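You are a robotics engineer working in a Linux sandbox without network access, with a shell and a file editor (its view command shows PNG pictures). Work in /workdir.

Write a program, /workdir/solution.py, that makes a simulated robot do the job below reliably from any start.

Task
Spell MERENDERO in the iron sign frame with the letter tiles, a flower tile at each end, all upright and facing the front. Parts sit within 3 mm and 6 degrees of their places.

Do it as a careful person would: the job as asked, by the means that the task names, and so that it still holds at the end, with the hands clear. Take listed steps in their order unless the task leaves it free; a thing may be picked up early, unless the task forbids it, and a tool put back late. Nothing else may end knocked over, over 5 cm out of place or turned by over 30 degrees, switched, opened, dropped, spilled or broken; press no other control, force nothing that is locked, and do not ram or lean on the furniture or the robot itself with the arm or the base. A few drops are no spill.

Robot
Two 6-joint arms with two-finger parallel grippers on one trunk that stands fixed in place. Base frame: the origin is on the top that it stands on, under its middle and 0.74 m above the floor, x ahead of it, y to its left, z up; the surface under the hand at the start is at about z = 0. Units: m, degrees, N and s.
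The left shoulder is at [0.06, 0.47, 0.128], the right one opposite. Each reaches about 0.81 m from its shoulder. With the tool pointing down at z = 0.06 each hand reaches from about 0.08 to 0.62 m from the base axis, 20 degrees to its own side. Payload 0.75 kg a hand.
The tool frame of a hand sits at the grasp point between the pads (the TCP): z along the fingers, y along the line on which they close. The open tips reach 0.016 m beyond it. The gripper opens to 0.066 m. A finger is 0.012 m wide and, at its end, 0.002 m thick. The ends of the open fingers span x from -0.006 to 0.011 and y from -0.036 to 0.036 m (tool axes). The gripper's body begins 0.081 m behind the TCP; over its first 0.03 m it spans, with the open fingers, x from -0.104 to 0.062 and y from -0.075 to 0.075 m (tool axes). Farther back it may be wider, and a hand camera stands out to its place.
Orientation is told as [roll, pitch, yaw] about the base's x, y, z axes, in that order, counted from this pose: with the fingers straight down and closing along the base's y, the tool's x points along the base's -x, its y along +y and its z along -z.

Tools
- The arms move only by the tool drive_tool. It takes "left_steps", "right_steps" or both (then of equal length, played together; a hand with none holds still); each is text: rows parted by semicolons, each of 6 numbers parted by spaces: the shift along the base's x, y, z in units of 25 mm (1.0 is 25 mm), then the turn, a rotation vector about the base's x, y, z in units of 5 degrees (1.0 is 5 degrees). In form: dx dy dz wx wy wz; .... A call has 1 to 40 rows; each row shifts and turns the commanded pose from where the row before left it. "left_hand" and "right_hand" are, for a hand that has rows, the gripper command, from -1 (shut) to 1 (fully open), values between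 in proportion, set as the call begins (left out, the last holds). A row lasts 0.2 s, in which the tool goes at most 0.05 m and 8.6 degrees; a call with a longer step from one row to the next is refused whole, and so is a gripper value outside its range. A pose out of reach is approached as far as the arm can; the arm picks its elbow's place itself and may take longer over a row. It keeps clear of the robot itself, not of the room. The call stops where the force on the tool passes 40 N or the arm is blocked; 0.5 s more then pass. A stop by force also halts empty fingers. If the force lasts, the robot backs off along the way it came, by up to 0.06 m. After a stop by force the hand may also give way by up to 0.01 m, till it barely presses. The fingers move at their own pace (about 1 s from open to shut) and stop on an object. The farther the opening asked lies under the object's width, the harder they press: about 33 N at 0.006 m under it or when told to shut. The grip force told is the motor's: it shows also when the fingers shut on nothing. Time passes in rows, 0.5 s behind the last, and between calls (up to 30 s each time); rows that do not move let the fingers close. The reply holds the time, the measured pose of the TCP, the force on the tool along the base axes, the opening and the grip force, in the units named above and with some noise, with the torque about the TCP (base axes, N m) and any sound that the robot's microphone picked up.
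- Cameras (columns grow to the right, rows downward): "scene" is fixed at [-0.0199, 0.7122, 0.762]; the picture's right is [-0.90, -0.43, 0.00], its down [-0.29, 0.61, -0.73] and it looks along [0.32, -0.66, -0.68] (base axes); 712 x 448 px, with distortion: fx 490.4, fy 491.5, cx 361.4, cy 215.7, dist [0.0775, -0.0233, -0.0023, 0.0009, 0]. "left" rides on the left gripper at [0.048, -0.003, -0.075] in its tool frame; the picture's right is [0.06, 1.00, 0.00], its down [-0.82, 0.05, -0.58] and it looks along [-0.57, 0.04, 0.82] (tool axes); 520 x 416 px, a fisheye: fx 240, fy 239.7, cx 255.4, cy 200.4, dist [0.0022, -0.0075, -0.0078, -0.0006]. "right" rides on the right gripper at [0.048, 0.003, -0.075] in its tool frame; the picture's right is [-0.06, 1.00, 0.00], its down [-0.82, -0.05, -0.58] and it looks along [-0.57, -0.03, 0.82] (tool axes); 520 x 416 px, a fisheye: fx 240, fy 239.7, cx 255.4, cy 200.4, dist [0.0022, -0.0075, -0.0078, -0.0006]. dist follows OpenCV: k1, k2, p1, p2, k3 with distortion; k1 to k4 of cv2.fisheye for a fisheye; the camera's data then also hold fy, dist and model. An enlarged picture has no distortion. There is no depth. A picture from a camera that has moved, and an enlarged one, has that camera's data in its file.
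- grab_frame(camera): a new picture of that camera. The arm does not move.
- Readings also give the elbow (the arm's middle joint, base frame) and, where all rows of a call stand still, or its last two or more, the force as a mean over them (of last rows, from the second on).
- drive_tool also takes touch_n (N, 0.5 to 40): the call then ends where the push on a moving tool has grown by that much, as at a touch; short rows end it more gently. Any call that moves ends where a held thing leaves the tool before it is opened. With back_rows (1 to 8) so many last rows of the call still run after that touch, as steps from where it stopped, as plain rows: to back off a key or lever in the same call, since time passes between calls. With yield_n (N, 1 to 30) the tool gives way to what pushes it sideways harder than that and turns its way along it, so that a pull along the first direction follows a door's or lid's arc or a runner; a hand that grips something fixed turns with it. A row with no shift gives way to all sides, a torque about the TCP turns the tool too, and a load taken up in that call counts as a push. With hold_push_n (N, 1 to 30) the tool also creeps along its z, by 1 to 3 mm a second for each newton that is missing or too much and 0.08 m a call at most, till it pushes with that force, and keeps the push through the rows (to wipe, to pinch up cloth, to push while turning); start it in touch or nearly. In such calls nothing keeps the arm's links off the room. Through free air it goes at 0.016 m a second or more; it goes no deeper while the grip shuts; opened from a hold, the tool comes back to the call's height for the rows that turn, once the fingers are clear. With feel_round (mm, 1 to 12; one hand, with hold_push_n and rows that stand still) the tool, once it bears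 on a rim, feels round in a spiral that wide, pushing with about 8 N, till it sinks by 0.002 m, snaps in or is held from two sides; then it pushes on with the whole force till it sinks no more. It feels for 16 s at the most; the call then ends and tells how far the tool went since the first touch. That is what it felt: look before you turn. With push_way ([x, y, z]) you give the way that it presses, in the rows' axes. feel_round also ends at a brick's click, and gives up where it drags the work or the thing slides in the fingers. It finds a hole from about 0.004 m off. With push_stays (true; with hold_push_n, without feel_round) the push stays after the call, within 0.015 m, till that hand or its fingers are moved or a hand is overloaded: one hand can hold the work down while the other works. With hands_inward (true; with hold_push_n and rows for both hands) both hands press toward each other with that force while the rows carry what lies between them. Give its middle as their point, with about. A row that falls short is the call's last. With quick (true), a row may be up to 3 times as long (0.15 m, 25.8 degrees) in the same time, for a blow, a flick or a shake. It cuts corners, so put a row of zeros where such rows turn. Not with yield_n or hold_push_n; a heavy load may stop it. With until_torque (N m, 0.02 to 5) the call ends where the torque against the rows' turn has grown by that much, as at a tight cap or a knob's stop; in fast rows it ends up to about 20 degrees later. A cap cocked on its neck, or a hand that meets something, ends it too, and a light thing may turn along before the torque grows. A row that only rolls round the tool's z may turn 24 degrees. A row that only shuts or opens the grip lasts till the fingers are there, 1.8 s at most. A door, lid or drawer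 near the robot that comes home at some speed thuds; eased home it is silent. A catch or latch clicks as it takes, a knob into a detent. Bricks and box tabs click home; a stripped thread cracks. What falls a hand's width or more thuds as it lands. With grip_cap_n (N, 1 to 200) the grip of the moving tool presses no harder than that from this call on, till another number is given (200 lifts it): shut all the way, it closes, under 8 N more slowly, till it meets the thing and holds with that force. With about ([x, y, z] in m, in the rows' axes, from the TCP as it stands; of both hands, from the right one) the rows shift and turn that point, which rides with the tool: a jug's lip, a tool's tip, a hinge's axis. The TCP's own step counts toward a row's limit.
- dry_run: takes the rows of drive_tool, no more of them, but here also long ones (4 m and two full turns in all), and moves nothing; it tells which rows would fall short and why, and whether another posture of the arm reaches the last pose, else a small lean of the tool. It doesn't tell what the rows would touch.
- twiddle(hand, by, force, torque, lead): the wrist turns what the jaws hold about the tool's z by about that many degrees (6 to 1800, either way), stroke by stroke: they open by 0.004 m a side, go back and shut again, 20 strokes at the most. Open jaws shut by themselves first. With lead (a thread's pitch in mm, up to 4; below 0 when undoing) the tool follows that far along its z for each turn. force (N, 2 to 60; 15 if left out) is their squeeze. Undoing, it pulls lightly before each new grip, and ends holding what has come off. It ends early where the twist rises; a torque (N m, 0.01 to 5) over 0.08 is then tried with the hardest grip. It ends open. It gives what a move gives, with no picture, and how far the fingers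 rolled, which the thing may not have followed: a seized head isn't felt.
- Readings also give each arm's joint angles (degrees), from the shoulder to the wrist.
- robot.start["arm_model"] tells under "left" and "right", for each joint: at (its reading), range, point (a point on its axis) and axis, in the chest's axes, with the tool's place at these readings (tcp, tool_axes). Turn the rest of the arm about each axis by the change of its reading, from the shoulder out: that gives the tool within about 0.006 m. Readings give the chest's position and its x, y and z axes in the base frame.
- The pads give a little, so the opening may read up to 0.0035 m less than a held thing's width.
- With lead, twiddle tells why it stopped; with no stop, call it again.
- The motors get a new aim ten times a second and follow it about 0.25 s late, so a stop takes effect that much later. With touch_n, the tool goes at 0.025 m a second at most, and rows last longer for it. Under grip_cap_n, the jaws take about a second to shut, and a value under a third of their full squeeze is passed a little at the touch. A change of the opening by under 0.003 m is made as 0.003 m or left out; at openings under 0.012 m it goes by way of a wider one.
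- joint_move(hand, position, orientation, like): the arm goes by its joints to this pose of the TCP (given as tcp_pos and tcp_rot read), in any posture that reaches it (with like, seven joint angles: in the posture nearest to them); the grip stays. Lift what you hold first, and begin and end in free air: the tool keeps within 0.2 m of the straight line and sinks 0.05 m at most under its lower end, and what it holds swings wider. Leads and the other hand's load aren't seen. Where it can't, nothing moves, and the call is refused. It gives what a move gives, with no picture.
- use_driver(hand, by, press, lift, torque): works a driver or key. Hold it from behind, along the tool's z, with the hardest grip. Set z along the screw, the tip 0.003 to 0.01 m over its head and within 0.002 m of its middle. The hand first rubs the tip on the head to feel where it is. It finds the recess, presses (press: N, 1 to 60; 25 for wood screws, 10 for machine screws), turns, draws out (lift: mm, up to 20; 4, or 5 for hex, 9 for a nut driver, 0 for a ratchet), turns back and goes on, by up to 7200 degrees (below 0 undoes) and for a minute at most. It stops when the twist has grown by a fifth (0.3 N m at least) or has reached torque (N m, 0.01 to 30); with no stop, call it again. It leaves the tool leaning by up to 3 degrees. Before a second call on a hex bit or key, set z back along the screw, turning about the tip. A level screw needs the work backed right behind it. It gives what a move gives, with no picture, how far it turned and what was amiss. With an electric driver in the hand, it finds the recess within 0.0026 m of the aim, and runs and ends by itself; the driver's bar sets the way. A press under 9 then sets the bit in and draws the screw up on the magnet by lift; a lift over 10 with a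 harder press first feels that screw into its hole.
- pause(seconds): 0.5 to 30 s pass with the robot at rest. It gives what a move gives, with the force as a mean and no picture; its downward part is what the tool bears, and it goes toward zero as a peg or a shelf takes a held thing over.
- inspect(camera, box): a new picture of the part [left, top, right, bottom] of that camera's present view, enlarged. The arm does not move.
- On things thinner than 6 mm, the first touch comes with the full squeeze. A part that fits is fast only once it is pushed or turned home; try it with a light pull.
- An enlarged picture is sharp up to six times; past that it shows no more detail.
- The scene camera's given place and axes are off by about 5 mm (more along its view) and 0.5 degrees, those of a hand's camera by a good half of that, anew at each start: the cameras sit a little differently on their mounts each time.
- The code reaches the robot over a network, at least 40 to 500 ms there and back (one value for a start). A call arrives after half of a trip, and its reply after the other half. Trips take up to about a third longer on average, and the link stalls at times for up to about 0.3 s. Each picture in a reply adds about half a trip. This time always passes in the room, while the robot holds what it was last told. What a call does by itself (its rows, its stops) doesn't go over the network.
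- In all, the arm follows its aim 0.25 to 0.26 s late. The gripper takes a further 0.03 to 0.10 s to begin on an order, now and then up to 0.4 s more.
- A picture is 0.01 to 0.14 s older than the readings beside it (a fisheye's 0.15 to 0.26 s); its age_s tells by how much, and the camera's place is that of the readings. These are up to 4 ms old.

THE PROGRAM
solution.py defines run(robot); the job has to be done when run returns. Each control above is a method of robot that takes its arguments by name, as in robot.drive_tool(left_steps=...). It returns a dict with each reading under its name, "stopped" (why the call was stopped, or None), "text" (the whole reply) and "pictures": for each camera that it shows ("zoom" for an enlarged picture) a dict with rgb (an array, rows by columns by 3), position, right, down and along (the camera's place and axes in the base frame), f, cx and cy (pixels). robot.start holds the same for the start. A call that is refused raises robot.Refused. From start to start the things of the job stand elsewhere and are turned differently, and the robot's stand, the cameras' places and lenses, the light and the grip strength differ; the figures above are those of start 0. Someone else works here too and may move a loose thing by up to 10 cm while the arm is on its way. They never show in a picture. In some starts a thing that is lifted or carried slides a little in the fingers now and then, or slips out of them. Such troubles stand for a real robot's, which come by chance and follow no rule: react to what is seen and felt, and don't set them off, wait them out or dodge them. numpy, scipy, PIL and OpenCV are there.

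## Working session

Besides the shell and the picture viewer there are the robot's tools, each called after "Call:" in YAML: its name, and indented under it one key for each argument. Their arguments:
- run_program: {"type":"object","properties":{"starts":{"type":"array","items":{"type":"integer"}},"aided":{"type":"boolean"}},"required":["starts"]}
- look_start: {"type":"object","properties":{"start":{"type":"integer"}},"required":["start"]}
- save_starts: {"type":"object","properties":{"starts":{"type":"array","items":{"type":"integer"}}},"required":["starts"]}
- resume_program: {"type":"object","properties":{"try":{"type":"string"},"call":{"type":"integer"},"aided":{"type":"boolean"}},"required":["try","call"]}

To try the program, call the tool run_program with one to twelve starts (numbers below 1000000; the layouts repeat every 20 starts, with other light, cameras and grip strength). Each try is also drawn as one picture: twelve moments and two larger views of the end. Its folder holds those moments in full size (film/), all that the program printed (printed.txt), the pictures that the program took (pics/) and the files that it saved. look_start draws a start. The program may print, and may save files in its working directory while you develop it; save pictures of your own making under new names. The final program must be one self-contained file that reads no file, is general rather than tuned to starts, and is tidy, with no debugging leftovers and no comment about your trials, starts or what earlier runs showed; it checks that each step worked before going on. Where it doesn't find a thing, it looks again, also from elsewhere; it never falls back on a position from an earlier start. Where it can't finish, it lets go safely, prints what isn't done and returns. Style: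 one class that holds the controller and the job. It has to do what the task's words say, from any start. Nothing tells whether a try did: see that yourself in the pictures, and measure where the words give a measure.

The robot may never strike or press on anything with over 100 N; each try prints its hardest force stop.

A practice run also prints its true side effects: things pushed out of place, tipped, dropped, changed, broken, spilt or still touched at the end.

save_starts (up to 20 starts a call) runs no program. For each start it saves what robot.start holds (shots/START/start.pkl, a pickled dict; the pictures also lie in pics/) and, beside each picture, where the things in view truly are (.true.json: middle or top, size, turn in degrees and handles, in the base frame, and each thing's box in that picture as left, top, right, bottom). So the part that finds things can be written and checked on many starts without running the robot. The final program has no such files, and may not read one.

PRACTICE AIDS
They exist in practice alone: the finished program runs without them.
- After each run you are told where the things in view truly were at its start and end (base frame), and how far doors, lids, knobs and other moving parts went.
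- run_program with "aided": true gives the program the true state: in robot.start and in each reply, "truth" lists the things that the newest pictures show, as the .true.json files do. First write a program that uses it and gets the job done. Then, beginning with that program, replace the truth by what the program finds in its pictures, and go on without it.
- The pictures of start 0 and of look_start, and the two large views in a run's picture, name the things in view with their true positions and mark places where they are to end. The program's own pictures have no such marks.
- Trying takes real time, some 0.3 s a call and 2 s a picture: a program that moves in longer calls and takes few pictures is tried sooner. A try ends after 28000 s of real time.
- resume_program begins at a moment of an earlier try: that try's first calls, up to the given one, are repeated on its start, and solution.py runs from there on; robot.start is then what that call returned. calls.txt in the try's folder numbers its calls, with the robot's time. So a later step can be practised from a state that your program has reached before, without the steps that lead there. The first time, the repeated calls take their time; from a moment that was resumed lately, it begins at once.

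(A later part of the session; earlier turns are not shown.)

```bash
cd /workdir; sed -n 480,960p dev/core.py
```

```text
    distance = cv2.GaussianBlur(np.clip(outside - inside, -200, 200), (0, 0), 1)
    return np.dstack([distance, *np.gradient(distance)[::-1]])


def edge_responses(view, edges, offsets):
    """How strongly the picture shows each expected edge at these pixel offsets across it."""
    across = edges.across[:, None]
    line = edges.pixels[:, None] + across * offsets[:, None]
    along = across[..., ::-1] * (1, -1)
    slope = sum(sample(view.smooth, line + shift * along + across) - sample(view.smooth, line + shift * along - across)
                for shift in (-1.5, 0, 1.5)) / 3
    means = np.array([look[:3] for look in LOOKS.values()]) + view.table
    ahead, behind = (plain_colours(means[looks] + np.outer(np.log(shades), (1, 0, 0)))
                     for looks, shades in zip(edges.looks.T, edges.shades.T))
    step, grey = ahead - behind, unit(ahead + behind)
    light = grey * (step * grey).sum(1, keepdims=True)
    trust = np.where((edges.looks == DARK).any(1) | ~edges.strong, 1, 0.08)[:, None]
    responses = (slope * unit(step - light + trust * light)[:, None]).sum(2)
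    return np.where(np.linalg.norm(step, axis=1)[:, None] > 1, responses, np.abs(slope.sum(2)) / 1.7)


def nearest_peaks(view, edges, reach):
    """Offset in pixels and strength of the contrast nearest to each expected edge."""
    offsets = np.arange(-reach - 0.5, reach + 0.6, 0.5)
    responses = edge_responses(view, edges, offsets)
    before, middle, after = responses[:, :-2], responses[:, 1:-1], responses[:, 2:]
    peaks = np.where((middle >= before) & (middle > after), middle.clip(0), 0)
    best = np.arange(len(peaks)), (peaks * np.exp(-0.5 * (offsets[1:-1] / reach) ** 2)).argmax(1)
    between = 0.25 * (after - before)[best] / np.maximum((2 * middle - before - after)[best], 1e-3)
    return offsets[1:-1][best[1]] + between.clip(-0.3, 0.3), peaks[best]


def best_guess(score, size, rounds, random):
    """Cross-entropy search over standard normal variables; score takes guesses and the round."""
    mean, scatter = np.zeros(size), np.eye(size) * 1.3
    for step in range(rounds):
        guesses = random.multivariate_normal(mean, scatter, 300, method="cholesky")
        guesses[0] = mean
        best = guesses[np.argsort(score(guesses, step) - 0.004 * (guesses ** 2).sum(1))[-25:]]
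        mean, scatter = best.mean(0), 1.5 * np.cov(best.T) + 0.002 * np.eye(size)
    return mean


def best_block(inside, around, size):
    """Score and pose of the level rectangle that gathers most evidence on and round it."""
    u, v = (np.mgrid[-54:55, -54:55] * CELL).astype(np.float32)
    best = -np.inf, None
    for yaw in np.arange(0, 180, 3) * DEG:
        beyond = np.maximum(np.abs(u * np.cos(yaw) + v * np.sin(yaw)) - size[0] / 2,
                            np.abs(v * np.cos(yaw) - u * np.sin(yaw)) - size[1] / 2)
        scores = sum(cv2.filter2D(evidence, -1, mask.astype(np.float32), borderType=cv2.BORDER_CONSTANT)
                     for evidence, mask in ((inside, beyond < 0), (around, (beyond > 0) & (beyond < 0.03))))
        cell = np.unravel_index(scores.argmax(), scores.shape)
        if scores[cell] > best[0]:
            best = scores[cell], rigid(TABLE_GRID[cell], about(2, yaw))
    return best[0] * CELL ** 2 / size[0] / size[1], best[1]


# ---------------------------------------------------------------- letters

ALPHABET = "MERNDO*"
GLYPH_ART = """
............ ............ ............ ............ ............ ............ .....++.....
............ +#####++#+.. ............ ++++....+++. .+#####+.... ............ .....++.....
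.++.....+++. .+##+....#.. .+##++##+... .+##+....#.. ..##+++##+.. ..+#+.+##... ....+##+....
.###...+##+. .+##.....+.. .+##...##+.. .+###+...#.. ..##...+##+. .+##....##.. .+########+.
.++#...###.. .+##........ .+##...##+.. .+++##...#.. ..##....###. .##.....##+. .+###++###+.
.+.#+..+##.. .+##+..+.... .+##...##+.. .++.###..#.. ..##....###. .##.....+##. .+#+####+#+.
.+.##.#.+#.. .+###++#.... .+##++###... .++..##+.#.. ..##....###. .##.....+##. +##########+
.+..##+.+#.. .+##+..#.... .+##+###.... .++..+##+#.. ..##....###. .##.....+##. +##########+
.+..##..+#.. .+##+....... .+##.+##+... .++...+###.. ..##....###. .##.....##+. .+#+####+#+.
.#..+#..##+. .+##+....... .+##..+##+.. .++....###.. ..##....##+. .+#+....##.. .+###++###+.
.+......+++. .+##+....++. .+##...###.. .++.....##.. ..##...+##+. ..+#...+#+.. .+########+.
............ .+##+++++++. +###+..+##++ ++++.....#.. .+##+++#+... ....++++.... ....+##+....
............ ++++++++++.. ............ ............ ............ ............ .....++.....
............ ............ ............ ............ ............ ............ .....++.....
"""
GLYPHS = [cv2.resize(np.float32([["#+.".index(mark) for mark in row] for row in GLYPH_ART.split()[k::len(ALPHABET)]]),
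                     None, fx=2, fy=2) for k in range(len(ALPHABET))]
LEGIBLE = 0.75  # least likeness at which a glyph counts as read
FACE_GRID = np.array([[(x, -4, z) for x in np.arange(-14.5, 15)] for z in np.arange(16.5, -17, -1)]) * MM


def likenesses(face):
    """How well the middle of a tile's face, at one pixel to the millimetre, matches each glyph."""
    grey = cv2.GaussianBlur(np.ascontiguousarray(face).mean(2), (0, 0), 0.7)
    return np.array([cv2.matchTemplate(grey, glyph, cv2.TM_CCOEFF_NORMED).max() for glyph in GLYPHS])


class Setback(Exception):
    """A step did not work out; the job can go on from a fresh look."""


class SignSetter:
    """Finds the frame and the tiles, reads the tiles and sets them in their slots."""

    def __init__(self, robot):
        self.robot = robot
        self.random = np.random.default_rng(0)
        self.state, self.covariance = np.zeros(0), np.zeros((0, 0))
        self.arms = [self.new_arm("left", 1), self.new_arm("right", -1)]
        self.scene_eye = self.new_thing(None, None, camera_pose(robot.start["pictures"]["scene"]), spread(5, 0.5))
        self.frame, self.racks, self.tiles = None, [], []
        self.at_rest = True
        self.table_colours = {}
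        self.take_readings(robot.start)
        for arm in self.arms:
            arm.aim = arm.q

    # ------------------------------------------------------------ the filter

    def new_states(self, deviations):
        self.state = np.r_[self.state, np.zeros(len(deviations))]
        self.covariance = block_diag(self.covariance, np.diag(np.square(deviations)))
        return slice(len(self.state) - len(deviations), len(self.state))

    def new_thing(self, kind, parent, base, deviations, **more):
        """Something that lies at `base` on its parent, but for a small unknown twist."""
        return Record(kind=kind, parent=parent, base=base, at=self.new_states(deviations), **more)

    def new_arm(self, name, side):
        start = self.robot.start
        arm = Record(kind="arm", name=name, side=side, shoulder=np.array([0.06, 0.47 * side, 0.128]),
                     offsets=self.new_states(np.array([1, 0.6, 0.6, 2, 2, 2]) * DEG),
                     sag=self.new_states(np.array([0, 0.6, 0.6, 0.6, 0.6, 0.3]) * DEG), q=None, held=None,
                     in_step=False, parked=False, heading=np.zeros(6), lag=LAG.copy(), lag_doubt=np.eye(4) * LAG_SPREAD[..., None] ** 2)
        arm.tool = self.new_thing("hand", arm, np.eye(4), WOBBLE)
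        mount = inverse(read_pose(start, name)) @ camera_pose(start["pictures"][name])
        arm.eye = self.new_thing(None, arm.tool, mount, spread(2, 0.25))
        arm.fingers = [self.new_thing(kind, arm.tool, np.eye(4), spread((0, 0.15, 0), 0))
                       for kind in ("finger+", "finger-")]
        return arm

    def locate(self, thing, state=None):
        """A thing's pose, and the twist about the base's origin that each state entry gives it."""
        state = self.state if state is None else state
        if thing is None:
            return np.eye(4), np.zeros((6, len(state)))
        if thing.kind == "arm":
            q = thing.q + state[thing.offsets] + state[thing.sag] * thing.levers
            twists = np.zeros((6, len(state)))
            twists[:, thing.offsets] = joint_twists(thing.shoulder, q)
            twists[:, thing.sag] = twists[:, thing.offsets] * thing.levers
            return tool_pose(thing.shoulder, q), twists
        pose, twists = self.locate(thing.parent, state)
        pose = pose @ thing.base @ nudge(state[thing.at])
        twists[:, thing.at] = adjoint(pose)
        return pose, twists

    def pose(self, thing):
        return self.locate(thing)[0]

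    def loosen(self, thing, deviations, keep=1.0, pivot=(0, 0, 0)):
        """Adds doubt about a thing's pose, keeping only a share of what is known of it."""
        self.state[thing.at] *= keep
        self.covariance[thing.at] *= np.reshape(keep, (-1, 1))
        self.covariance[:, thing.at] *= keep
        root = adjoint(rigid(pivot)) * deviations
        self.covariance[thing.at, thing.at] += root @ root.T

    def attach(self, thing, parent, pose=None):
        """Lets a thing ride on a new parent from now on, at a new pose if one is given."""
        present, twists = self.locate(thing)
        pose = present if pose is None else pose
        carrier, carrier_twists = self.locate(parent)
        change = np.eye(len(self.state))
        change[thing.at] = adjoint(inverse(pose)) @ (twists - carrier_twists)
        self.covariance = change @ self.covariance @ change.T
        self.state[thing.at] = 0
        thing.parent, thing.base = parent, inverse(carrier) @ pose

    def take_readings(self, reply):
        self.at_rest = False
        for arm in self.arms:
            arm.read = read_pose(reply, arm.name)
            q = joint_angles(arm.shoulder, arm.read)
            if arm.q is not None:
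                keep = wobble_kept(q - arm.q)
                self.loosen(arm.tool, WOBBLE * np.sqrt(1 - keep ** 2), keep)
            arm.q, arm.levers = q, gravity_levers(arm.shoulder, q)
            arm.width = reply[arm.name + "_gripper_width"]
            for finger, side in zip(arm.fingers, (1, -1)):
                finger.base = rigid((0, side * arm.width / 2, 0))

    # ------------------------------------------------------------ seeing

    def things(self):
        return [thing for thing in [self.frame, *self.racks, *self.tiles] if thing is not None]

    def robot_parts(self, arms, state=None):
        parts = [("mast", np.eye(4))]
        for arm in self.arms:
            parts.append(("foot", rigid(arm.shoulder * (1, 1, 0))))
        for arm in arms:
            parts += [("link", link) for link in link_poses(arm.shoulder, arm.q)[:2]]
            parts += [(part.kind, self.locate(part, state)[0]) for part in [arm.tool, *arm.fingers]]
        return parts

    def scene(self, state=None, without=()):
        """All solids in the base's axes, for casting rays."""
        parts = [(thing.kind, self.locate(thing, state)[0], thing) for thing in self.things()
                 if not any(thing is other for other in without)]
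        parts += [(kind, pose, None) for kind, pose in [("table", np.eye(4))] + self.robot_parts(self.arms, state)]
        scene = Record(planes=[], centres=[], radii=[], looks=[], shades=[], owners=[])
        for kind, pose, thing in parts:
            form = SHAPES[kind]
            normals = form.planes[..., :3] @ pose[:3, :3].T
            planes = np.dstack([normals, form.planes[..., 3] - normals @ pose[:3, 3]])
            scene.planes += [faces[:count] for faces, count in zip(planes, form.faces)]
            scene.centres += list(carry(pose, form.bounds.mean(1)))
            scene.radii += list(np.linalg.norm(np.ptp(form.bounds, axis=1), axis=1) / 2)
            scene.looks += form.looks
            scene.shades += form.shades
        scene.centres, scene.radii = np.array(scene.centres), np.array(scene.radii)
        scene.looks, scene.shades = np.array(scene.looks + [UNKNOWN]), np.array(scene.shades + [(1, 1)])
        return scene

    def new_view(self, arm, picture):
        """Prepares a picture of an arm's camera, or of the scene camera if arm is None."""
        eye, holder = (arm.eye, arm.read) if arm else (self.scene_eye, np.eye(4))
        smooth = cv2.GaussianBlur(picture["rgb"].astype(np.float32), (0, 0), 0.7)
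        colours = log_colours(smooth)
        table = table_colour(colours, self.table_colours.get(eye.at.start, np.array([4.9, -0.08, 0.25])))
        self.table_colours[eye.at.start] = table
        return Record(picture=picture, eye=eye, lens=inverse(holder @ eye.base) @ camera_pose(picture),
                      smooth=smooth, table=table, shares=look_shares(colours, table))

    def camera(self, view, state=None):
        return self.locate(view.eye, state)[0] @ view.lens

    def edges(self, view, group, state):
        """Points on the visible edges of some things, what lies beside them, and their slopes in the state."""
        eye, eye_twists = self.locate(view.eye, state)
        to_camera, origin = inverse(eye @ view.lens), (eye @ view.lens)[:3, 3]
        placed = [self.locate(thing, state) for thing in group]
        edges = joined([rim_points(thing.kind, pose, origin, view.picture["f"], owner)
                        for owner, (thing, (pose, _)) in enumerate(zip(group, placed))])
        local = carry(to_camera, edges.points)
        edges.pixels = project(view.picture, local)
        edges = subset(edges, in_picture(view.picture, edges.pixels) & (local[:, 2] > 0.01))
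        scene = self.scene(state)
        edges = subset(edges, cast_rays(scene, origin, edges.rays)[0] > edges.distances - 0.5 * MM)

        hits = [cast_rays(scene, origin, unit(edges.rays + edges.sides * offset / view.picture["f"]))
                for offset in (2.5, -2.5)]
        depths, bodies, normals = (np.stack(pair, 1) for pair in zip(*hits))
        edges.looks = scene.looks[bodies]
        edges.shades = np.where(normals[..., 2] > 0.6, scene.shades[bodies, 0], scene.shades[bodies, 1])
        edges.strong = edges.looks[:, 0] != edges.looks[:, 1]
        edges.shades[~edges.strong & edges.narrow] = 1  # glazed faces may be lighter or darker
        shaded = (edges.looks[:, 0] == DARK) & (edges.shades[:, 0] != edges.shades[:, 1])
        edges = subset(edges, (edges.strong | shaded | edges.narrow) & (edges.looks != UNKNOWN).all(1)
                       & (depths.min(1) > edges.distances - 0.02))
        for owner, (thing, (pose, _)) in enumerate(zip(group, placed)):
            if thing.kind == "tile" and thing.parent is not None and thing.parent.kind == "hand":
                closing = self.locate(thing.parent, state)[0][:3, 1]
                edges.ends |= (edges.owners == owner) & (np.abs(edges.directions @ closing) > 0.7)

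        steps = np.stack([project(view.picture, carry(to_camera, edges.points + 1e-5 * axis)) - edges.pixels
                          for axis in np.eye(3)], 2) / 1e-5
        across = unit((steps @ edges.directions[..., None])[..., 0])[:, ::-1] * (1, -1)
        edges.across = across * np.sign((across * (steps @ edges.sides[..., None])[..., 0]).sum(1))[:, None]
        twists = np.array([own - eye_twists for _, own in placed])
        edges.moves = np.dstack([steps, np.cross(edges.points[:, None], steps)]) @ twists[edges.owners]
        edges.slopes = (edges.across[..., None] * edges.moves).sum(1)
        edges.doubts = np.sqrt(np.abs((edges.slopes @ self.covariance * edges.slopes).sum(1)))
        edges.scales = view.picture["f"] / edges.distances * MM
        return subset(edges, ~edges.repeated | (edges.doubts < 6 * edges.scales))

    def main_modes(self, slopes, count=7):
        """The changes of state, one deviation each, that move these pixels most."""
        values, vectors = np.linalg.eigh(self.covariance)
        root = vectors * np.sqrt(np.maximum(values, 0))
        moved = slopes @ root
        return root @ np.linalg.eigh(moved.T @ moved)[1][:, -count:]

    def fit_colours(self, view, edges, doubt):
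        """The change of state that brings the points beside the edges into areas of their colours."""
        usual = np.cumsum(edges.strong) % (edges.strong.sum() // 250 + 1) == 0
        edges = subset(edges, edges.strong & (usual | edges.ends))
        modes = self.main_modes(edges.slopes, 14)
        moves = np.tile(edges.moves @ modes, (2, 1, 1))
        pixels = np.vstack([edges.pixels + offset * edges.across for offset in (2.5, -2.5)])
        looks = edges.looks.T.ravel()
        fields = {look: distance_field(view.shares.argmax(0) == look) for look in set(looks)}
        guesses = self.random.normal(size=(24, modes.shape[1])) * np.linspace(0, 1.5, 24)[:, None]
        for width in np.geomspace(doubt, 2, 16):
            places = pixels + np.moveaxis(moves @ guesses.T, 2, 0)
            found = np.zeros((*places.shape[:2], 3))
            for look, field in fields.items():
                found[:, looks == look] = sample(field, places[:, looks == look])
            misses = np.maximum(found[..., 0] + 1.5, 0) * in_picture(view.picture, places)
            slopes = np.einsum("gpi,pim->gpm", found[..., 1:], moves)
            weighted = slopes * (np.where(misses > 0, 0.05, 0) / (1 + (misses / width) ** 2) ** 2)[..., None]
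            normal = np.swapaxes(weighted, 1, 2) @ slopes + 1.5 * np.eye(modes.shape[1])
            guesses -= np.linalg.solve(normal, ((weighted * misses[..., None]).sum(1) + guesses)[..., None])[..., 0]
        costs = np.where(in_picture(view.picture, places), np.minimum(misses / 3, 1), 0.5).mean(1)
        return modes @ guesses[(costs + 0.002 * (guesses ** 2).sum(1)).argmin()]

    def fit_responses(self, view, edges, shift, weights, reach):
        """A further change of state that lays the edges on the strongest contrasts near them."""
        offsets = np.arange(-reach, reach + 0.1, 0.5)
        gains = np.log1p(np.maximum(edge_responses(view, edges, offsets), 0) / 4).astype(np.float32)
        modes = self.main_modes(edges.slopes) * shift
        moves, rows = edges.slopes @ modes, np.arange(len(gains))
        blurs = np.geomspace(reach / 2, 0.5, 7)

        def score(guesses, step):
            columns = np.clip(np.rint((guesses @ moves.T + reach) * 2), 0, len(offsets) - 1).astype(int)
            return gaussian_filter1d(gains, blurs[step], axis=1)[rows, columns] @ weights / weights.sum()

        return modes @ best_guess(score, modes.shape[1], len(blurs), self.random)

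    def fit(self, view, group):
        """Fits things to a picture. Gives the new filter state and how much of each outline was found."""
        state = self.state.copy()
        result = Record(state=self.state, covariance=self.covariance, found=np.zeros(len(group)),
                        counts=np.zeros(len(group)), ends=np.ones(len(group)), total=0.0)
        for stage in ("colours", "responses", "wide", "narrow"):
            edges = self.edges(view, group, state)
            if edges.strong.sum() < 10:
                return result
            _, line, counts = np.unique(edges.lines, return_inverse=True, return_counts=True)
            telling = edges.strong & (edges.points[:, 2] > 1.5 * MM)  # shadows blur a thing's foot
            deviation = np.hypot(0.3, 0.15 * edges.scales) * np.where(telling, 1, np.where(edges.narrow, 3, 1.7))
            weights = 1 / deviation ** 2 / np.maximum(counts[line] / 3, 1)
            doubt = max(np.percentile(edges.doubts, 95), 0.7 * edges.doubts[edges.ends].max(initial=0))
            if stage == "colours":
                if doubt > 4:
                    state += self.fit_colours(view, edges, doubt)
            elif stage == "responses":
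                if doubt > 1:
                    shift = min(1, 4 / doubt)
                    state += self.fit_responses(view, edges, shift, np.sqrt(weights), np.ceil(3 * doubt * shift))
            else:
                reach = np.round(np.clip(np.median(edges.scales), 2, 4) * (1.5 if stage == "wide" else 1))
                offsets, strength = nearest_peaks(view, edges, reach)
                weights *= strength ** 2 / (strength ** 2 + 36)
                measured = offsets + edges.slopes @ (state - self.state)
                for width in (4, 2.5, 2):
                    misses = measured - edges.slopes @ (state - self.state)
                    robust = weights / (1 + (misses / deviation / width) ** 2) ** 2
                    information = edges.slopes.T @ (edges.slopes * robust[:, None])
                    covariance = np.linalg.solve(np.eye(len(state)) + self.covariance @ information, self.covariance)
                    state = self.state + covariance @ edges.slopes.T @ (robust * measured)
        good = (np.abs(misses) < np.maximum(1.7, edges.scales)) & (strength > 4.5)
        result.state, result.covariance, result.total = state, (covariance + covariance.T) / 2, good[edges.strong].mean()
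        result.counts = np.bincount(edges.owners[telling], minlength=len(group))
        result.found = np.bincount(edges.owners[telling], good[telling], len(group)) / np.maximum(result.counts, 1)
        for line in np.unique(edges.lines[telling & edges.ends]):
            points = telling & (edges.lines == line)
            if points.sum() >= 3:
                owner = edges.owners[points][0]
                result.ends[owner] = min(result.ends[owner], good[points].mean())
        result.edges, result.good, result.misses, result.strength = edges, good, misses, strength
        return result

    def observe(self, view):
        """Takes in a picture. Each thing's `seen` then tells if it was there, or None if out of view."""
        group = self.things()
        result = self.fit(view, group)
        if result.counts.any() and result.total < 0.7:
            self.loosen(view.eye.parent or view.eye, 3 * WOBBLE)
            result = max(result, self.fit(view, group), key=lambda entry: entry.total)
        for thing, found, count, ends in zip(group, result.found, result.counts, result.ends):
            thing.seen, thing.ends_seen = (bool(found > 0.5) if count >= 10 else None), ends > 0.45
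        agreeing = [thing for thing in group if thing.seen is not False]
        if any(thing.seen for thing in group):
            if len(agreeing) < len(group):
                result = self.fit(view, agreeing)
            self.state, self.covariance = result.state, result.covariance
        return view

    def take_picture(self, arm, points=None):
        """A new view; given points, it is enlarged to show just them."""
        name = arm.name if arm else "scene"
        if not self.at_rest:
            self.take_readings(self.robot.pause(seconds=0.5))
            self.at_rest = True
        if points is None:
            return self.new_view(arm, self.robot.grab_frame(camera=name)["pictures"][name])
        whole = self.robot.start["pictures"][name]
        pixels = project(whole, carry(inverse(self.pose(arm.eye if arm else self.scene_eye)), points))
        size = np.array(whole["rgb"].shape[1::-1])
        half = np.clip(np.ptp(pixels, axis=0).max() / 2 + 12, *((75, 140) if arm else (55, 200)))
        centre = np.clip((pixels.min(0) + pixels.max(0)) / 2, half, size - half)
        box = [int(value) for value in np.r_[centre - half, centre + half]]
        return self.new_view(arm, self.robot.inspect(camera=name, box=box)["pictures"]["zoom"])

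    def look(self, arm, points=None):
        return self.observe(self.take_picture(arm, points))

    def from_above(self, view, height, without=()):
        """For each look, how much a view shows it at the cells of a level plane, where nothing known is in the way."""
        cells = TABLE_GRID + (0, 0, height)
        scene, camera = self.scene(without=without), self.camera(view)
        local = carry(inverse(camera), cells)
        pixels = project(view.picture, local)
        bodies = cast_rays(scene, camera[:3, 3], unit(cells - camera[:3, 3]).reshape(-1, 3))[1]
        clear = ~np.isin(scene.looks[bodies], (WHITE, UNKNOWN)).reshape(cells.shape[:2])
        clear &= in_picture(view.picture, pixels) & (local[..., 2] > 0)
        return np.array([sample(share, pixels) * clear for share in view.shares])

    def face_print(self, view, pose, scene):
        """The front of a tile at this pose, rectified, and which of its points are in view."""
        camera = self.camera(view)
        points = carry(pose, FACE_GRID)
        rays = points - camera[:3, 3]
        distance = np.linalg.norm(rays, axis=-1)
        local = carry(inverse(camera), points)
        pixels = project(view.picture, local)
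        depth = cast_rays(scene, camera[:3, 3], unit(rays).reshape(-1, 3))[0].reshape(distance.shape)
        clear = (depth > distance - MM) & in_picture(view.picture, pixels) & (local[..., 2] > 0)
        sharpness = unit(rays.mean((0, 1))) @ pose[:3, 1] * view.picture["f"] / distance.mean() * MM
        return sample(view.smooth, pixels), clear, sharpness

    # ------------------------------------------------------------ moving

    def joints_for(self, arm, pose):
        """The joint readings at which the tool truly has this pose."""
        keep = wobble_kept(joint_angles(arm.shoulder, pose) - joint_angles(arm.shoulder, self.pose(arm.tool)))
        q = joint_angles(arm.shoulder, pose @ inverse(nudge(keep * self.state[arm.tool.at])))
        q -= self.state[arm.offsets]
        return q - self.state[arm.sag] * gravity_levers(arm.shoulder, q)

    def within_reach(self, arm, pose, reach=REACH):
        """The pose, drawn toward the shoulder as far as need be."""
        wrist = carry(pose, (0, 0, -HAND)) - arm.shoulder
        share = min(1, np.sqrt(max(reach ** 2 - wrist[2] ** 2, 0)) / np.hypot(*wrist[:2]))
        return rigid(wrist * (1, 1, 0) * (share - 1)) @ pose

    def strain(self, arm, pose):
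        """How near a pose takes the arm to its limits; infinite beyond them."""
        span = np.linalg.norm(carry(pose, (0, 0, -HAND)) - arm.shoulder)
        if span > REACH - 6 * MM:
            return np.inf
        q = joint_angles(arm.shoulder, pose)
        room = np.minimum(q - JOINT_RANGE[0], JOINT_RANGE[1] - q).min()
        if room < 2 * DEG:
            return np.inf
        return (max(0, span - 0.54) / 0.04) ** 2 + max(0, 1 - room / (20 * DEG)) ** 2 + 0.3 * q[3] ** 2 + 0.05 * abs(q[5])

    def follow(self, arm, path, opening=None, free=True):
        """Drives an arm through joint readings, aiming past each by the friction of its joints."""
        aim, q, moved, rows = arm.aim, arm.q, np.zeros(6, bool), []
        for goal in path:
            goal = np.clip(goal, JOINT_RANGE[0] - DEG, JOINT_RANGE[1] + DEG)
            moving = np.abs(goal - q) > 0.04 * DEG
            arm.heading = np.where(moving, np.sign(goal - q), arm.heading)
            lag = (arm.lag * lag_terms(gravity_levers(arm.shoulder, goal), arm.heading)).sum(1)
            next_aim = np.where(moving, goal + lag, aim)
            rows += rows_between(arm.shoulder, aim, next_aim)
            aim, q, moved = next_aim, np.where(moving, goal, q), moved | moving
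        before = arm.q
        self.drive(arm, rows, opening)
        arm.aim = aim
        if free:
            self.learn_friction(arm, moved, arm.q - before)

    def drive(self, arm, rows, opening=None):
        hand = {} if opening is None or arm.held else {arm.name + "_hand": float(np.clip(2 * opening / FULL_OPENING - 1, -1, 1))}
        for first in range(0, len(rows), 40):
            text = "; ".join(" ".join(f"{value:.4f}" for value in row) for row in rows[first:first + 40])
            reply = self.robot.drive_tool(**{arm.name + "_steps": text}, **hand)
            self.take_readings(reply)
            if reply["stopped"] or any("as far as" in key for key in reply):
                arm.aim, arm.heading, arm.in_step = arm.q, np.zeros(6), False
                raise Setback(f"the {arm.name} arm was stopped: {reply['stopped'] or 'out of reach'}")

    def learn_friction(self, arm, moved, change):
        arm.lag_doubt += np.diag(np.square([0.03, 0, 0.02, 0])) * DEG ** 2 * (1.05 - wobble_kept(change) ** 2)
        wrist = carry(tool_pose(arm.shoulder, arm.q), (0, 0, -HAND))
        slopes = adjoint(rigid(-wrist)) @ joint_twists(arm.shoulder, arm.q)
        scatter = np.minimum(JITTER * np.linalg.norm(np.linalg.pinv(slopes)[:, :3], axis=1), DEG) + 0.07 * DEG
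        for joint, terms in enumerate(lag_terms(arm.levers, arm.heading)):
            if moved[joint]:
                doubt = arm.lag_doubt[joint]
                gain = doubt @ terms / (terms @ doubt @ terms + scatter[joint] ** 2)
                arm.lag[joint] += gain * (arm.aim[joint] - arm.q[joint] - terms @ arm.lag[joint])
                doubt -= np.outer(gain, terms @ doubt)
```

```bash
cd /workdir; sed -n 960,1420p dev/core.py
```

```text
    def grip(self, arm, opening):
        self.drive(arm, [np.zeros(6)], opening)

    def straight(self, arm, *poses, speed=0.1, **options):
        """Moves the tool along lines through some poses."""
        way = eased([self.pose(arm.tool), *poses], speed)
        self.follow(arm, [self.joints_for(arm, self.within_reach(arm, step)) for step in way], **options)

    def settle(self, arm, pose, point, tolerance):
        """Corrects the tool's pose till a point that rides on it is where it should be."""
        for _ in range(3):
            present = self.pose(arm.tool)
            if (np.linalg.norm((carry(present, point) - carry(pose, point)) * (1, 1, 0.6)) < tolerance
                    and np.linalg.norm(turn_vector(present[:3, :3].T @ pose[:3, :3])) < 1.5 * DEG):
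                return
            self.straight(arm, pose)

    def cruising(self, arm, pose):
        """The pose, lifted till the hand and its load pass over everything."""
        points = hand_points(arm.width)[0]
        if arm.held:
            points = np.vstack([points, carry(arm.held.base, SKINS["tile"])])
        return self.within_reach(arm, raised(pose, max(0, CRUISE - carry(pose, points)[:, 2].min())))

    def travel(self, arm, pose, opening=None):
        """Takes the hand up, over everything and down to a pose, with the other arm out of the way."""
        for other in self.arms:
            if other is not arm and not other.parked:
                self.park(other)
        self.fly(arm, pose, opening)

    def fly(self, arm, pose, opening=None):
        arm.parked = False
        if not arm.in_step:
            self.get_in_step(arm)
        present = self.pose(arm.tool)
        first, last = (joint_angles(arm.shoulder, self.cruising(arm, end)) for end in (present, pose))
        shares = np.linspace(0, 1, 2 + int(np.abs(last - first).max() / (8 * DEG)))
        over = [self.cruising(arm, tool_pose(arm.shoulder, first + share * (last - first))) for share in shares]
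        way = eased([present, *over, pose], 0.2)
        self.follow(arm, [self.joints_for(arm, self.within_reach(arm, step)) for step in way], opening)

    def get_in_step(self, arm):
        """Gives the arm an absolute aim, so that the rows start from a known command."""
        above = self.cruising(arm, self.pose(arm.tool))
        if above[2, 3] > self.pose(arm.tool)[2, 3] + 2 * MM:
            self.straight(arm, above, free=False)
        aim = arm.q
        pose = tool_pose(arm.shoulder, aim)
        angles = Rotation.from_matrix(pose[:3, :3] * (-1, 1, -1)).as_euler("xyz", degrees=True)
        self.take_readings(self.robot.joint_move(hand=arm.name, position=pose[:3, 3].tolist(),
                                                 orientation=angles.tolist()))
        arm.aim, arm.in_step = aim, True

    def park(self, arm):
        self.fly(arm, rigid((0.3, 0.53 * arm.side, 0.26), about(1, np.pi)))
        arm.parked = True

    def boxes(self, without=None):
        """Everything that stands still, as boxes."""
        parts = [(thing.kind, self.pose(thing)) for thing in self.things() if thing is not without]
        poses, halves = [], []
        for kind, pose in parts + self.robot_parts([]) + [("table", np.eye(4))]:
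            bounds = FRAME_BOXES if kind == "frame" else SHAPES[kind].bounds
            poses += [pose @ rigid(corners.mean(0)) for corners in bounds]
            halves += list(np.ptp(bounds, axis=1) / 2)
        return np.array(poses), np.array(halves)

    def viewpoints(self, point, normal, asides=(33, 10)):
        """Arms and tool poses from which a face at this point is seen well, the best first."""
        boxes, (points, _), found = self.boxes(), hand_points(FULL_OPENING), []
        bearing = np.arctan2(normal[1], normal[0])
        for arm in self.arms:
            for swing in np.array([0, -20, 20, -40, 40, -65, 65, -100, 100, -140, 140, 180]) * DEG:
                for height in np.array([45, 55, 65, 80]) * DEG:
                    for aside in np.array(asides) * DEG:
                        sight = about(2, bearing + swing) @ about(1, -height - np.pi / 2)
                        rotation = sight @ about(1, -aside) @ about(2, np.pi)
                        pose = rigid(point - 0.27 * sight[:, 2] - rotation @ arm.eye.base[:3, 3], rotation)
                        squareness = -sight[:, 2] @ normal
                        merit = squareness - 0.08 * self.strain(arm, pose) - 0.03 * arm.parked
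                        if squareness > 0.2 and merit > 0 and gaps(boxes, carry(pose, points)).min() > 0.03:
                            found.append((merit, arm, pose))
        return [(arm, pose) for _, arm, pose in sorted(found, key=lambda entry: -entry[0])]

    # ------------------------------------------------------------ finding the things

    def overview(self, attempt=0):
        """Views of the table from the scene camera and from both hands, held high."""
        views = []
        ahead, aside, yaw = [(0.25, 0.25, 20), (0.35, 0.22, 0), (0.2, 0.42, 60), (0.38, 0.4, 30)][attempt % 4]
        for arm in self.arms:
            rotation = about(2, -arm.side * yaw * DEG) @ about(1, 173 * DEG)
            self.fly(arm, rigid((ahead, aside * arm.side, 0.36), rotation), FULL_OPENING)
        for arm in self.arms:
            views.append(self.take_picture(arm))
            result = self.fit(views[-1], arm.fingers)
            if result.total > 0.7:
                self.state, self.covariance = result.state, result.covariance
        return views + [self.take_picture(None)]

    def agreement(self, views, group):
        """How many edge points of some things the views confirm, less those that they deny."""
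        results = [self.fit(view, group) for view in views]
        return sum((result.found - 0.5) @ result.counts for result in results)

    def best_turn(self, views, thing, angle):
        """Turns a thing by the angle if that suits the views better; gives the margin."""
        group = [thing] + [tile for tile in self.tiles if tile.parent is thing]
        pose = self.pose(thing)
        straight = self.agreement(views, group)
        self.attach(thing, None, pose @ nudge((0, 0, 0, 0, 0, angle)))
        turned = self.agreement(views, group)
        if straight >= turned:
            self.attach(thing, None, pose)
        return abs(straight - turned)

    def spot_frame(self, views):
        """The frame's rough pose, but for a half turn; None if no view shows it."""
        found = []
        for view in views:
            table, base, rack, _, dark, _ = self.from_above(view, FRAME_SIZE[2], self.things())
            found.append(best_block(base + 0.6 * dark - table - 0.5 * rack, 0.2 * table - base, FRAME_SIZE))
        score, pose = max(found, key=lambda entry: entry[0])
        return pose if score > 0.5 else None

    def spot_racks(self, views):
        found, poses = [], []
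        for view in views:
            table, base, rack, white, _, _ = self.from_above(view, RACK_SIZE[2], self.things())
            inside = rack + 0.3 * white - table - base
            for _ in range(2):
                found.append(best_block(inside, 0.2 * table - rack - 0.2 * white, RACK_SIZE))
                inside[np.linalg.norm(TABLE_GRID - found[-1][1][:3, 3], axis=-1) < 0.11] = -1
        for score, pose in sorted(found, key=lambda entry: -entry[0]):
            if score > 0.5 and all(np.linalg.norm(pose[:3, 3] - other[:3, 3]) > 0.13 for other in poses):
                poses.append(pose)
        return poses[:2]

    def find_racks(self, views):
        """Finds both racks, and supposes a tile at every place of them."""
        poses = self.spot_racks(views)
        self.racks = [self.new_thing("rack", None, pose, ON_TABLE) for pose in poses]
        self.tiles = [self.new_thing("tile", rack, rigid(place), IN_RACK, scores=np.zeros(len(ALPHABET)), letter=None, slot=None)
                      for rack in self.racks for place in RACK_PLACES]
        for rack in self.racks:
            self.best_turn(views, rack, np.pi / 2)
        confirmed = np.zeros(len(poses), bool)
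        for view in sorted(views, key=lambda view: -self.agreement([view], self.things())):
            self.observe(view)
            confirmed |= [bool(rack.seen) for rack in self.racks]
        return confirmed.sum() == 2

    def find_frame(self, views):
        """Spots the frame, then goes close to tell its open front from its back."""
        pose = self.spot_frame(views)
        if pose is None:
            return False
        if self.frame is None:
            self.frame = self.new_thing("frame", None, pose, ON_TABLE)
        self.attach(self.frame, None, pose)
        self.loosen(self.frame, ON_TABLE, 0.0)
        middle = carry(pose, (0, 0, 0.05))
        options = [self.viewpoints(middle, pose[:3, :3] @ (0, 0.45 * side, 0.89), [8])[:12:4] for side in (1, -1)]
        for arm, viewpoint in [option for pair in zip_longest(*options) for option in pair if option]:
            self.travel(arm, viewpoint, FULL_OPENING)
            views = [self.take_picture(arm), self.take_picture(arm, middle + [(-0.06, -0.06, 0), (0.06, 0.06, 0)])]
            margin = self.best_turn(views, self.frame, np.pi)
            self.note('margin', margin)
            if margin > 30 and self.observe(views[0]) and self.frame.seen:
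                self.observe(views[1])
                return True
        return False

    # ------------------------------------------------------------ reading the tiles

    def read(self, view, tile):
        """Reads the face that a tile shows in a view; a blank face must be its back."""
        pose = self.pose(tile)
        if carry(inverse(pose), self.camera(view)[:3, 3])[1] > 0:
            pose = pose @ HALF_TURN
        face, clear, sharpness = self.face_print(view, pose, self.scene())
        if not tile.seen or clear.mean() < 0.97 or sharpness < 0.6:
            return
        scores = likenesses(face)
        if np.log(face.mean(2) + 8).std() < 0.1:
            self.relabel(tile, pose @ HALF_TURN)
        elif scores.max() > max(LEGIBLE, tile.scores.max()):
            self.relabel(tile, pose)
            tile.scores = scores

    def relabel(self, tile, pose):
        self.attach(tile, tile.parent, pose)

    def read_tiles(self):
        """Looks at the racks from close by, from more sides if need be, till the sign's tiles are known."""
        for attempt in range(8):
            for rack in self.racks:
                unread = [tile for tile in self.tiles if tile.parent is rack and tile.scores.max() < LEGIBLE]
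                if unread and not self.letters():
                    poses = np.array([self.pose(tile) for tile in unread])
                    fronts = -poses[:, :3, 1]
                    front = fronts[np.argmax(fronts @ fronts.sum(0))] * (1 if attempt % 4 < 3 else -1)
                    self.view_tiles(unread, front, attempt // 2)
        if not self.letters():
            raise Setback("not all tiles could be read")
        needed = self.letters()
        self.tiles = [tile for tile in self.tiles if tile.scores.max() > LEGIBLE]
        for tile, letter in needed:
            tile.letter = letter

    def view_tiles(self, tiles, front, attempt):
        points = np.vstack([carry(self.pose(tile), SHAPES["tile"].corners[0]) for tile in tiles])
        options = self.viewpoints(points.mean(0), front) or self.viewpoints(points.mean(0), -front)
        if options:
            arm, viewpoint = options[5 * attempt % len(options)]
            self.travel(arm, viewpoint, FULL_OPENING)
            self.look(arm)
            view = self.look(arm, points)
            for tile in tiles:
                self.read(view, tile)

    def letters(self):
        """Pairs of a tile and its letter that make up the sign; none if some are missing."""
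        scores = np.array([[tile.scores[ALPHABET.index(letter)] for letter in SIGN] for tile in self.tiles])
        rows, columns = linear_sum_assignment(-scores)
        pairs = [(self.tiles[row], SIGN[column]) for row, column in zip(rows, columns)]
        sure = all(tile.scores.max() > LEGIBLE and ALPHABET[tile.scores.argmax()] == letter for tile, letter in pairs)
        return pairs if sure and len(pairs) == len(SIGN) else []

    # ------------------------------------------------------------ planning

    def hold_cost(self, arm, grasp, pose, boxes, lift, opening):
        """How awkward it is to hold a tile at this pose and to lift it so far; infinite if impossible."""
        tool = pose @ grasp.tool
        if tool[2, 2] > -0.45:
            return np.inf
        strain = self.strain(arm, tool)
        strain = max(strain, self.strain(arm, raised(tool, lift))) if strain < np.inf else strain
        if strain < np.inf:
            points, room = hand_points(opening)
            if (gaps(boxes, carry(tool, points)) > room + 0.5 * MM).all():
                return grasp.cost + strain
        return np.inf

    def holds(self, choices, pose, boxes):
        """For each choice of arm and grasp, the cost of taking up or putting down a tile at this pose."""
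        return np.array([self.hold_cost(arm, grasp, pose, boxes, 0.03, grasp.opening) for arm, grasp in choices])

    def slot_holds(self, choices, slot, boxes):
        """For each choice, the cost of setting a tile in a slot, and at which lift it is let go."""
        costs, lifts, frame = np.full(len(choices), np.inf), np.zeros(len(choices)), self.pose(self.frame)
        for k, (arm, grasp) in enumerate(choices):
            for lifts[k] in np.array([1, 8, 15, 22]) * MM:
                pose = frame @ seat(slot, lifts[k])
                costs[k] = self.hold_cost(arm, grasp, pose, boxes, HOVER - lifts[k], grasp.width + AJAR) + lifts[k] / 0.01
                if costs[k] < np.inf:
                    break
        return costs, lifts

    def free_spots(self, boxes):
        """A few places on the table that are clear and that both arms reach."""
        cells = TABLE_GRID[::3, ::3].reshape(-1, 3)
        span = np.max([np.linalg.norm((cells - arm.shoulder)[:, :2], axis=1) for arm in self.arms], axis=0)
        room = gaps([part[:-1] for part in boxes], cells + (0, 0, 0.01))
        merit = np.minimum(room, 0.09) - 0.6 * np.maximum(span - 0.52, 0) - 0.02 * span - (room < 0.04) - (cells[:, 0] < 0.1)
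        spots = []
        for _ in range(3):
            spots.append(cells[merit.argmax()])
            merit[np.linalg.norm(cells - spots[-1], axis=1) < 0.1] = -np.inf
        return spots

    def plan(self, tile):
        """A tile's next move: the arm, the grasp, and the goal, its slot or a rest on the way there."""
        boxes = self.boxes(without=tile)
        choices = [(arm, grasp) for arm in self.arms for grasp in GRASPS]
        holders = [(arm, self.present_grasp(arm)) for arm in self.arms if arm.held is tile]
        here = np.r_[np.full(len(choices), np.inf), 0] if holders else self.holds(choices, self.pose(tile), boxes)
        choices += holders
        costs, lifts = self.slot_holds(choices, tile.slot, boxes)
        goals, rests = [Record(lift=lift, pose=None) for lift in lifts], []
        for tips in ([0], [np.pi / 2, -np.pi / 2], [], []):
            if min(here + costs) < RELAY + 3 * len(rests) ** 0.5 or np.inf in (min(here), min(costs)):
                break
            for rank, spot in enumerate(self.free_spots(boxes)):
                for tip in tips:
                    for yaw in np.arange(0, 360, 30) * DEG:
                        pose = rigid(spot + (0, 0, TILE[1 if tip else 2] / 2), about(2, yaw) @ about(0, tip))
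                        rests.append((pose, RELAY + rank / 2, self.holds(choices, pose, boxes)))
            onward = costs[:len(costs) - len(holders)].copy()
            for pose, penalty, holds in rests:
                totals = holds + penalty + min(holds[:len(onward)] + onward)
                for k in np.flatnonzero(totals < costs):
                    costs[k], goals[k] = totals[k], Record(pose=pose)
        best = np.argmin(here + costs)
        return (*choices[best], goals[best]) if here[best] + costs[best] < np.inf else None

    def present_grasp(self, arm):
        tool = inverse(self.pose(arm.held)) @ self.pose(arm.tool)
        return Record(**{**vars(arm.grasp), "tool": tool, "cost": 0})

    def schedule(self):
        """Shares out the free slots among like tiles. Gives the tiles, those that need most reach first."""
        tiles = [tile for tile in self.tiles if tile.letter and tile.parent is not self.frame]
        slots = [slot for slot in range(len(SIGN))
                 if not any(tile.parent is self.frame and tile.slot == slot for tile in self.tiles)]
        choices, boxes = [(arm, grasp) for arm in self.arms for grasp in GRASPS], self.boxes()
        theres = [self.slot_holds(choices, slot, boxes)[0] for slot in slots]
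        costs, spans = np.full((len(tiles), len(slots)), 1e6), np.zeros((len(tiles), len(slots)))
        for row, tile in enumerate(tiles):
            here = self.holds(choices, self.pose(tile), self.boxes(without=tile))
            for column, (slot, there) in enumerate(zip(slots, theres)):
                if SIGN[slot] == tile.letter:
                    direct, relayed = min(here + there), min(min(here) + min(there) + RELAY, 100)
                    arm = choices[np.argmin(here + there if direct < relayed else there)][0]
                    costs[row, column] = min(direct, relayed)
                    spans[row, column] = np.linalg.norm(carry(self.pose(self.frame), seat(slot)[:3, 3]) - arm.shoulder)
        pairs = sorted(zip(*linear_sum_assignment(costs)), key=lambda pair: -spans[pair])
        for row, column in pairs:
            tiles[row].slot = slots[column]
        return [tiles[row] for row, _ in pairs]

    # ------------------------------------------------------------ handling tiles

    def pick(self, arm, tile, grasp):
        self.travel(arm, raised(self.pose(tile) @ grasp.tool, 0.045), grasp.opening)
        self.look(arm)
        if not tile.seen:
            raise Setback("a tile is not where it was")
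        self.straight(arm, self.pose(tile) @ grasp.tool)
        self.look(arm)
        self.settle(arm, self.pose(tile) @ grasp.tool, PINCH, 2 * MM)
        self.grip(arm, 0)
        if abs(arm.width - grasp.width + MM) > 3.5 * MM:
            self.grip(arm, grasp.opening)
            raise Setback("the fingers missed a tile")
        held = inverse(self.pose(arm.tool)) @ self.pose(tile)
        closing = grasp.tool[:3, 1]
        held[:3, :3] = turn(np.cross(held[:3, :3] @ closing, (0, 1, 0))) @ held[:3, :3]
        held[1, 3] = 0
        self.attach(tile, arm.tool, self.pose(arm.tool) @ held)
        squeezed = np.abs(closing)
        self.loosen(tile, spread(0.5, 0.8), np.r_[1 - squeezed, squeezed])
        arm.held, arm.grasp = tile, grasp
        self.straight(arm, raised(self.pose(arm.tool), 0.025), free=False)

    def carrying(self, arm, pose):
        """The tool's pose that puts the held tile at this pose."""
        return pose @ inverse(self.pose(arm.held)) @ self.pose(arm.tool)

    def doubt_load(self, arm, shift, angle):
        """Allows for the held tile's having slid between the fingers."""
        squeezed = np.abs(arm.grasp.tool[:3, 1])
        self.loosen(arm.held, spread(shift * (1 - squeezed) + 0.1, angle * squeezed + 0.2))

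    def check_load(self, arm):
        """Measures the held tile's pose from the hand and from afar."""
        tile = arm.held
        around = carry(self.pose(tile), block((-0.03, 0.03), (-0.03, 0.03), (-0.09, 0.04)))
        views = [self.take_picture(arm, around), self.take_picture(None, around)]
        self.doubt_load(arm, 1, 1.5)
        self.observe(views[0])
        seen = tile.seen, self.frame.seen
        self.observe(views[1])
        self.note('load', seen, tile.seen, self.frame.seen, arm.width)

    def let_go(self, arm, parent, pose, deviations, opening):
        tile, arm.held = arm.held, None
        self.attach(tile, parent, pose)
        self.loosen(tile, deviations, 0.0)
        self.grip(arm, opening)
        self.straight(arm, raised(self.pose(arm.tool), 0.05))

    def put_down(self, arm, pose):
        """Rests the held tile on the table."""
        tile = arm.held
        self.travel(arm, self.carrying(arm, raised(pose, 0.03)))
        self.doubt_load(arm, 1, 1.5)
        self.look(arm)
        self.check_load(arm)
        self.straight(arm, self.carrying(arm, raised(pose, 0.008)))
        self.settle(arm, self.carrying(arm, raised(pose, 0.008)), PINCH, 4 * MM)
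        self.straight(arm, self.carrying(arm, raised(pose, -2.5 * MM)), speed=0.03, free=False)
        self.note('down', (self.pose(tile)[:3, 3] - pose[:3, 3]) / MM, turn_vector(pose[:3, :3].T @ self.pose(tile)[:3, :3]) / DEG)
        pose = rigid(np.r_[self.pose(tile)[:2, 3], pose[2, 3]], pose[:3, :3])
        level = np.abs(pose[2, :3])
        self.let_go(arm, None, pose, spread(1.5 - 1.4 * level, 0.2 + 1.5 * level), arm.grasp.opening)
        self.look(arm)
        self.note('stood', tile.seen)

    def insert(self, arm, release):
        """Lowers the held tile into its slot and lets it go."""
        tile = arm.held

        def goal(lift, forward=0.0):
            return self.carrying(arm, self.pose(self.frame) @ rigid((0, -forward, 0)) @ seat(tile.slot, lift))

        def offset():
            return carry(inverse(self.pose(self.frame) @ seat(tile.slot)) @ self.pose(tile), FOOT) - FOOT

        self.travel(arm, goal(0.09, LEAD_IN))
        self.loosen(self.frame, spread((1, 1, 0), (0, 0, 0.2)))
        self.doubt_load(arm, 1, 1.5)
        self.look(arm)
        if not self.frame.seen or not tile.seen:
            raise Setback("the frame or the held tile is not where it was")
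        for _ in range(6):
            self.straight(arm, goal(HOVER + 8 * MM, LEAD_IN), goal(HOVER, LEAD_IN))
            self.check_load(arm)
            self.note('hover', offset() / MM)
            if np.linalg.norm(offset()[:2] + (0, LEAD_IN)) > 3 * MM:
                self.straight(arm, goal(HOVER, LEAD_IN))
                self.note('again', offset() / MM)
            self.straight(arm, goal(HOVER - 3 * MM, LEAD_IN), goal(ENTERED - 3 * MM, LEAD_IN), speed=0.025, free=False)
            self.note('in', offset() / MM)
            if offset()[2] > ENTERED:
                self.straight(arm, goal(ENTERED + 2 * MM, LEAD_IN), goal(ENTERED - 7 * MM, LEAD_IN), speed=0.02, free=False)
                self.note('in2', offset() / MM)
            if offset()[2] < ENTERED:
                break
        else:
            raise Setback("a tile does not enter its slot")
        self.straight(arm, goal(release), speed=0.04, free=False)
        self.note('seat', offset() / MM)
        self.let_go(arm, self.frame, self.pose(self.frame) @ seat(tile.slot), IN_SLOT, arm.grasp.width + AJAR)
        self.look(arm)
        self.note('seated', tile.seen)

    def note(self, *words):
        pass

    # ------------------------------------------------------------ the job

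    def survey(self, attempt):
        views = self.overview(attempt)
        if not self.find_racks(views) or not self.find_frame(views):
            raise Setback("the racks or the frame were not found")
        self.read_tiles()

    def set_tiles(self):
        for tile in self.schedule():
            while tile.parent is not self.frame:
                move = self.plan(tile)
                if move is None:
                    raise Setback("no way is found to bring a tile to its slot")
                arm, grasp, goal = move
                self.note('MOVE', tile.letter, tile.slot, arm.name, [k for k, g in enumerate(GRASPS) if g is grasp], goal.pose is None)
                if arm.held is None:
                    self.pick(arm, tile, grasp)
                if goal.pose is None:
                    self.insert(arm, goal.lift)
                else:
                    self.put_down(arm, goal.pose)

    def run(self):
        self.survey(0)
        self.set_tiles()
        for arm in self.arms:
            self.park(arm)
```

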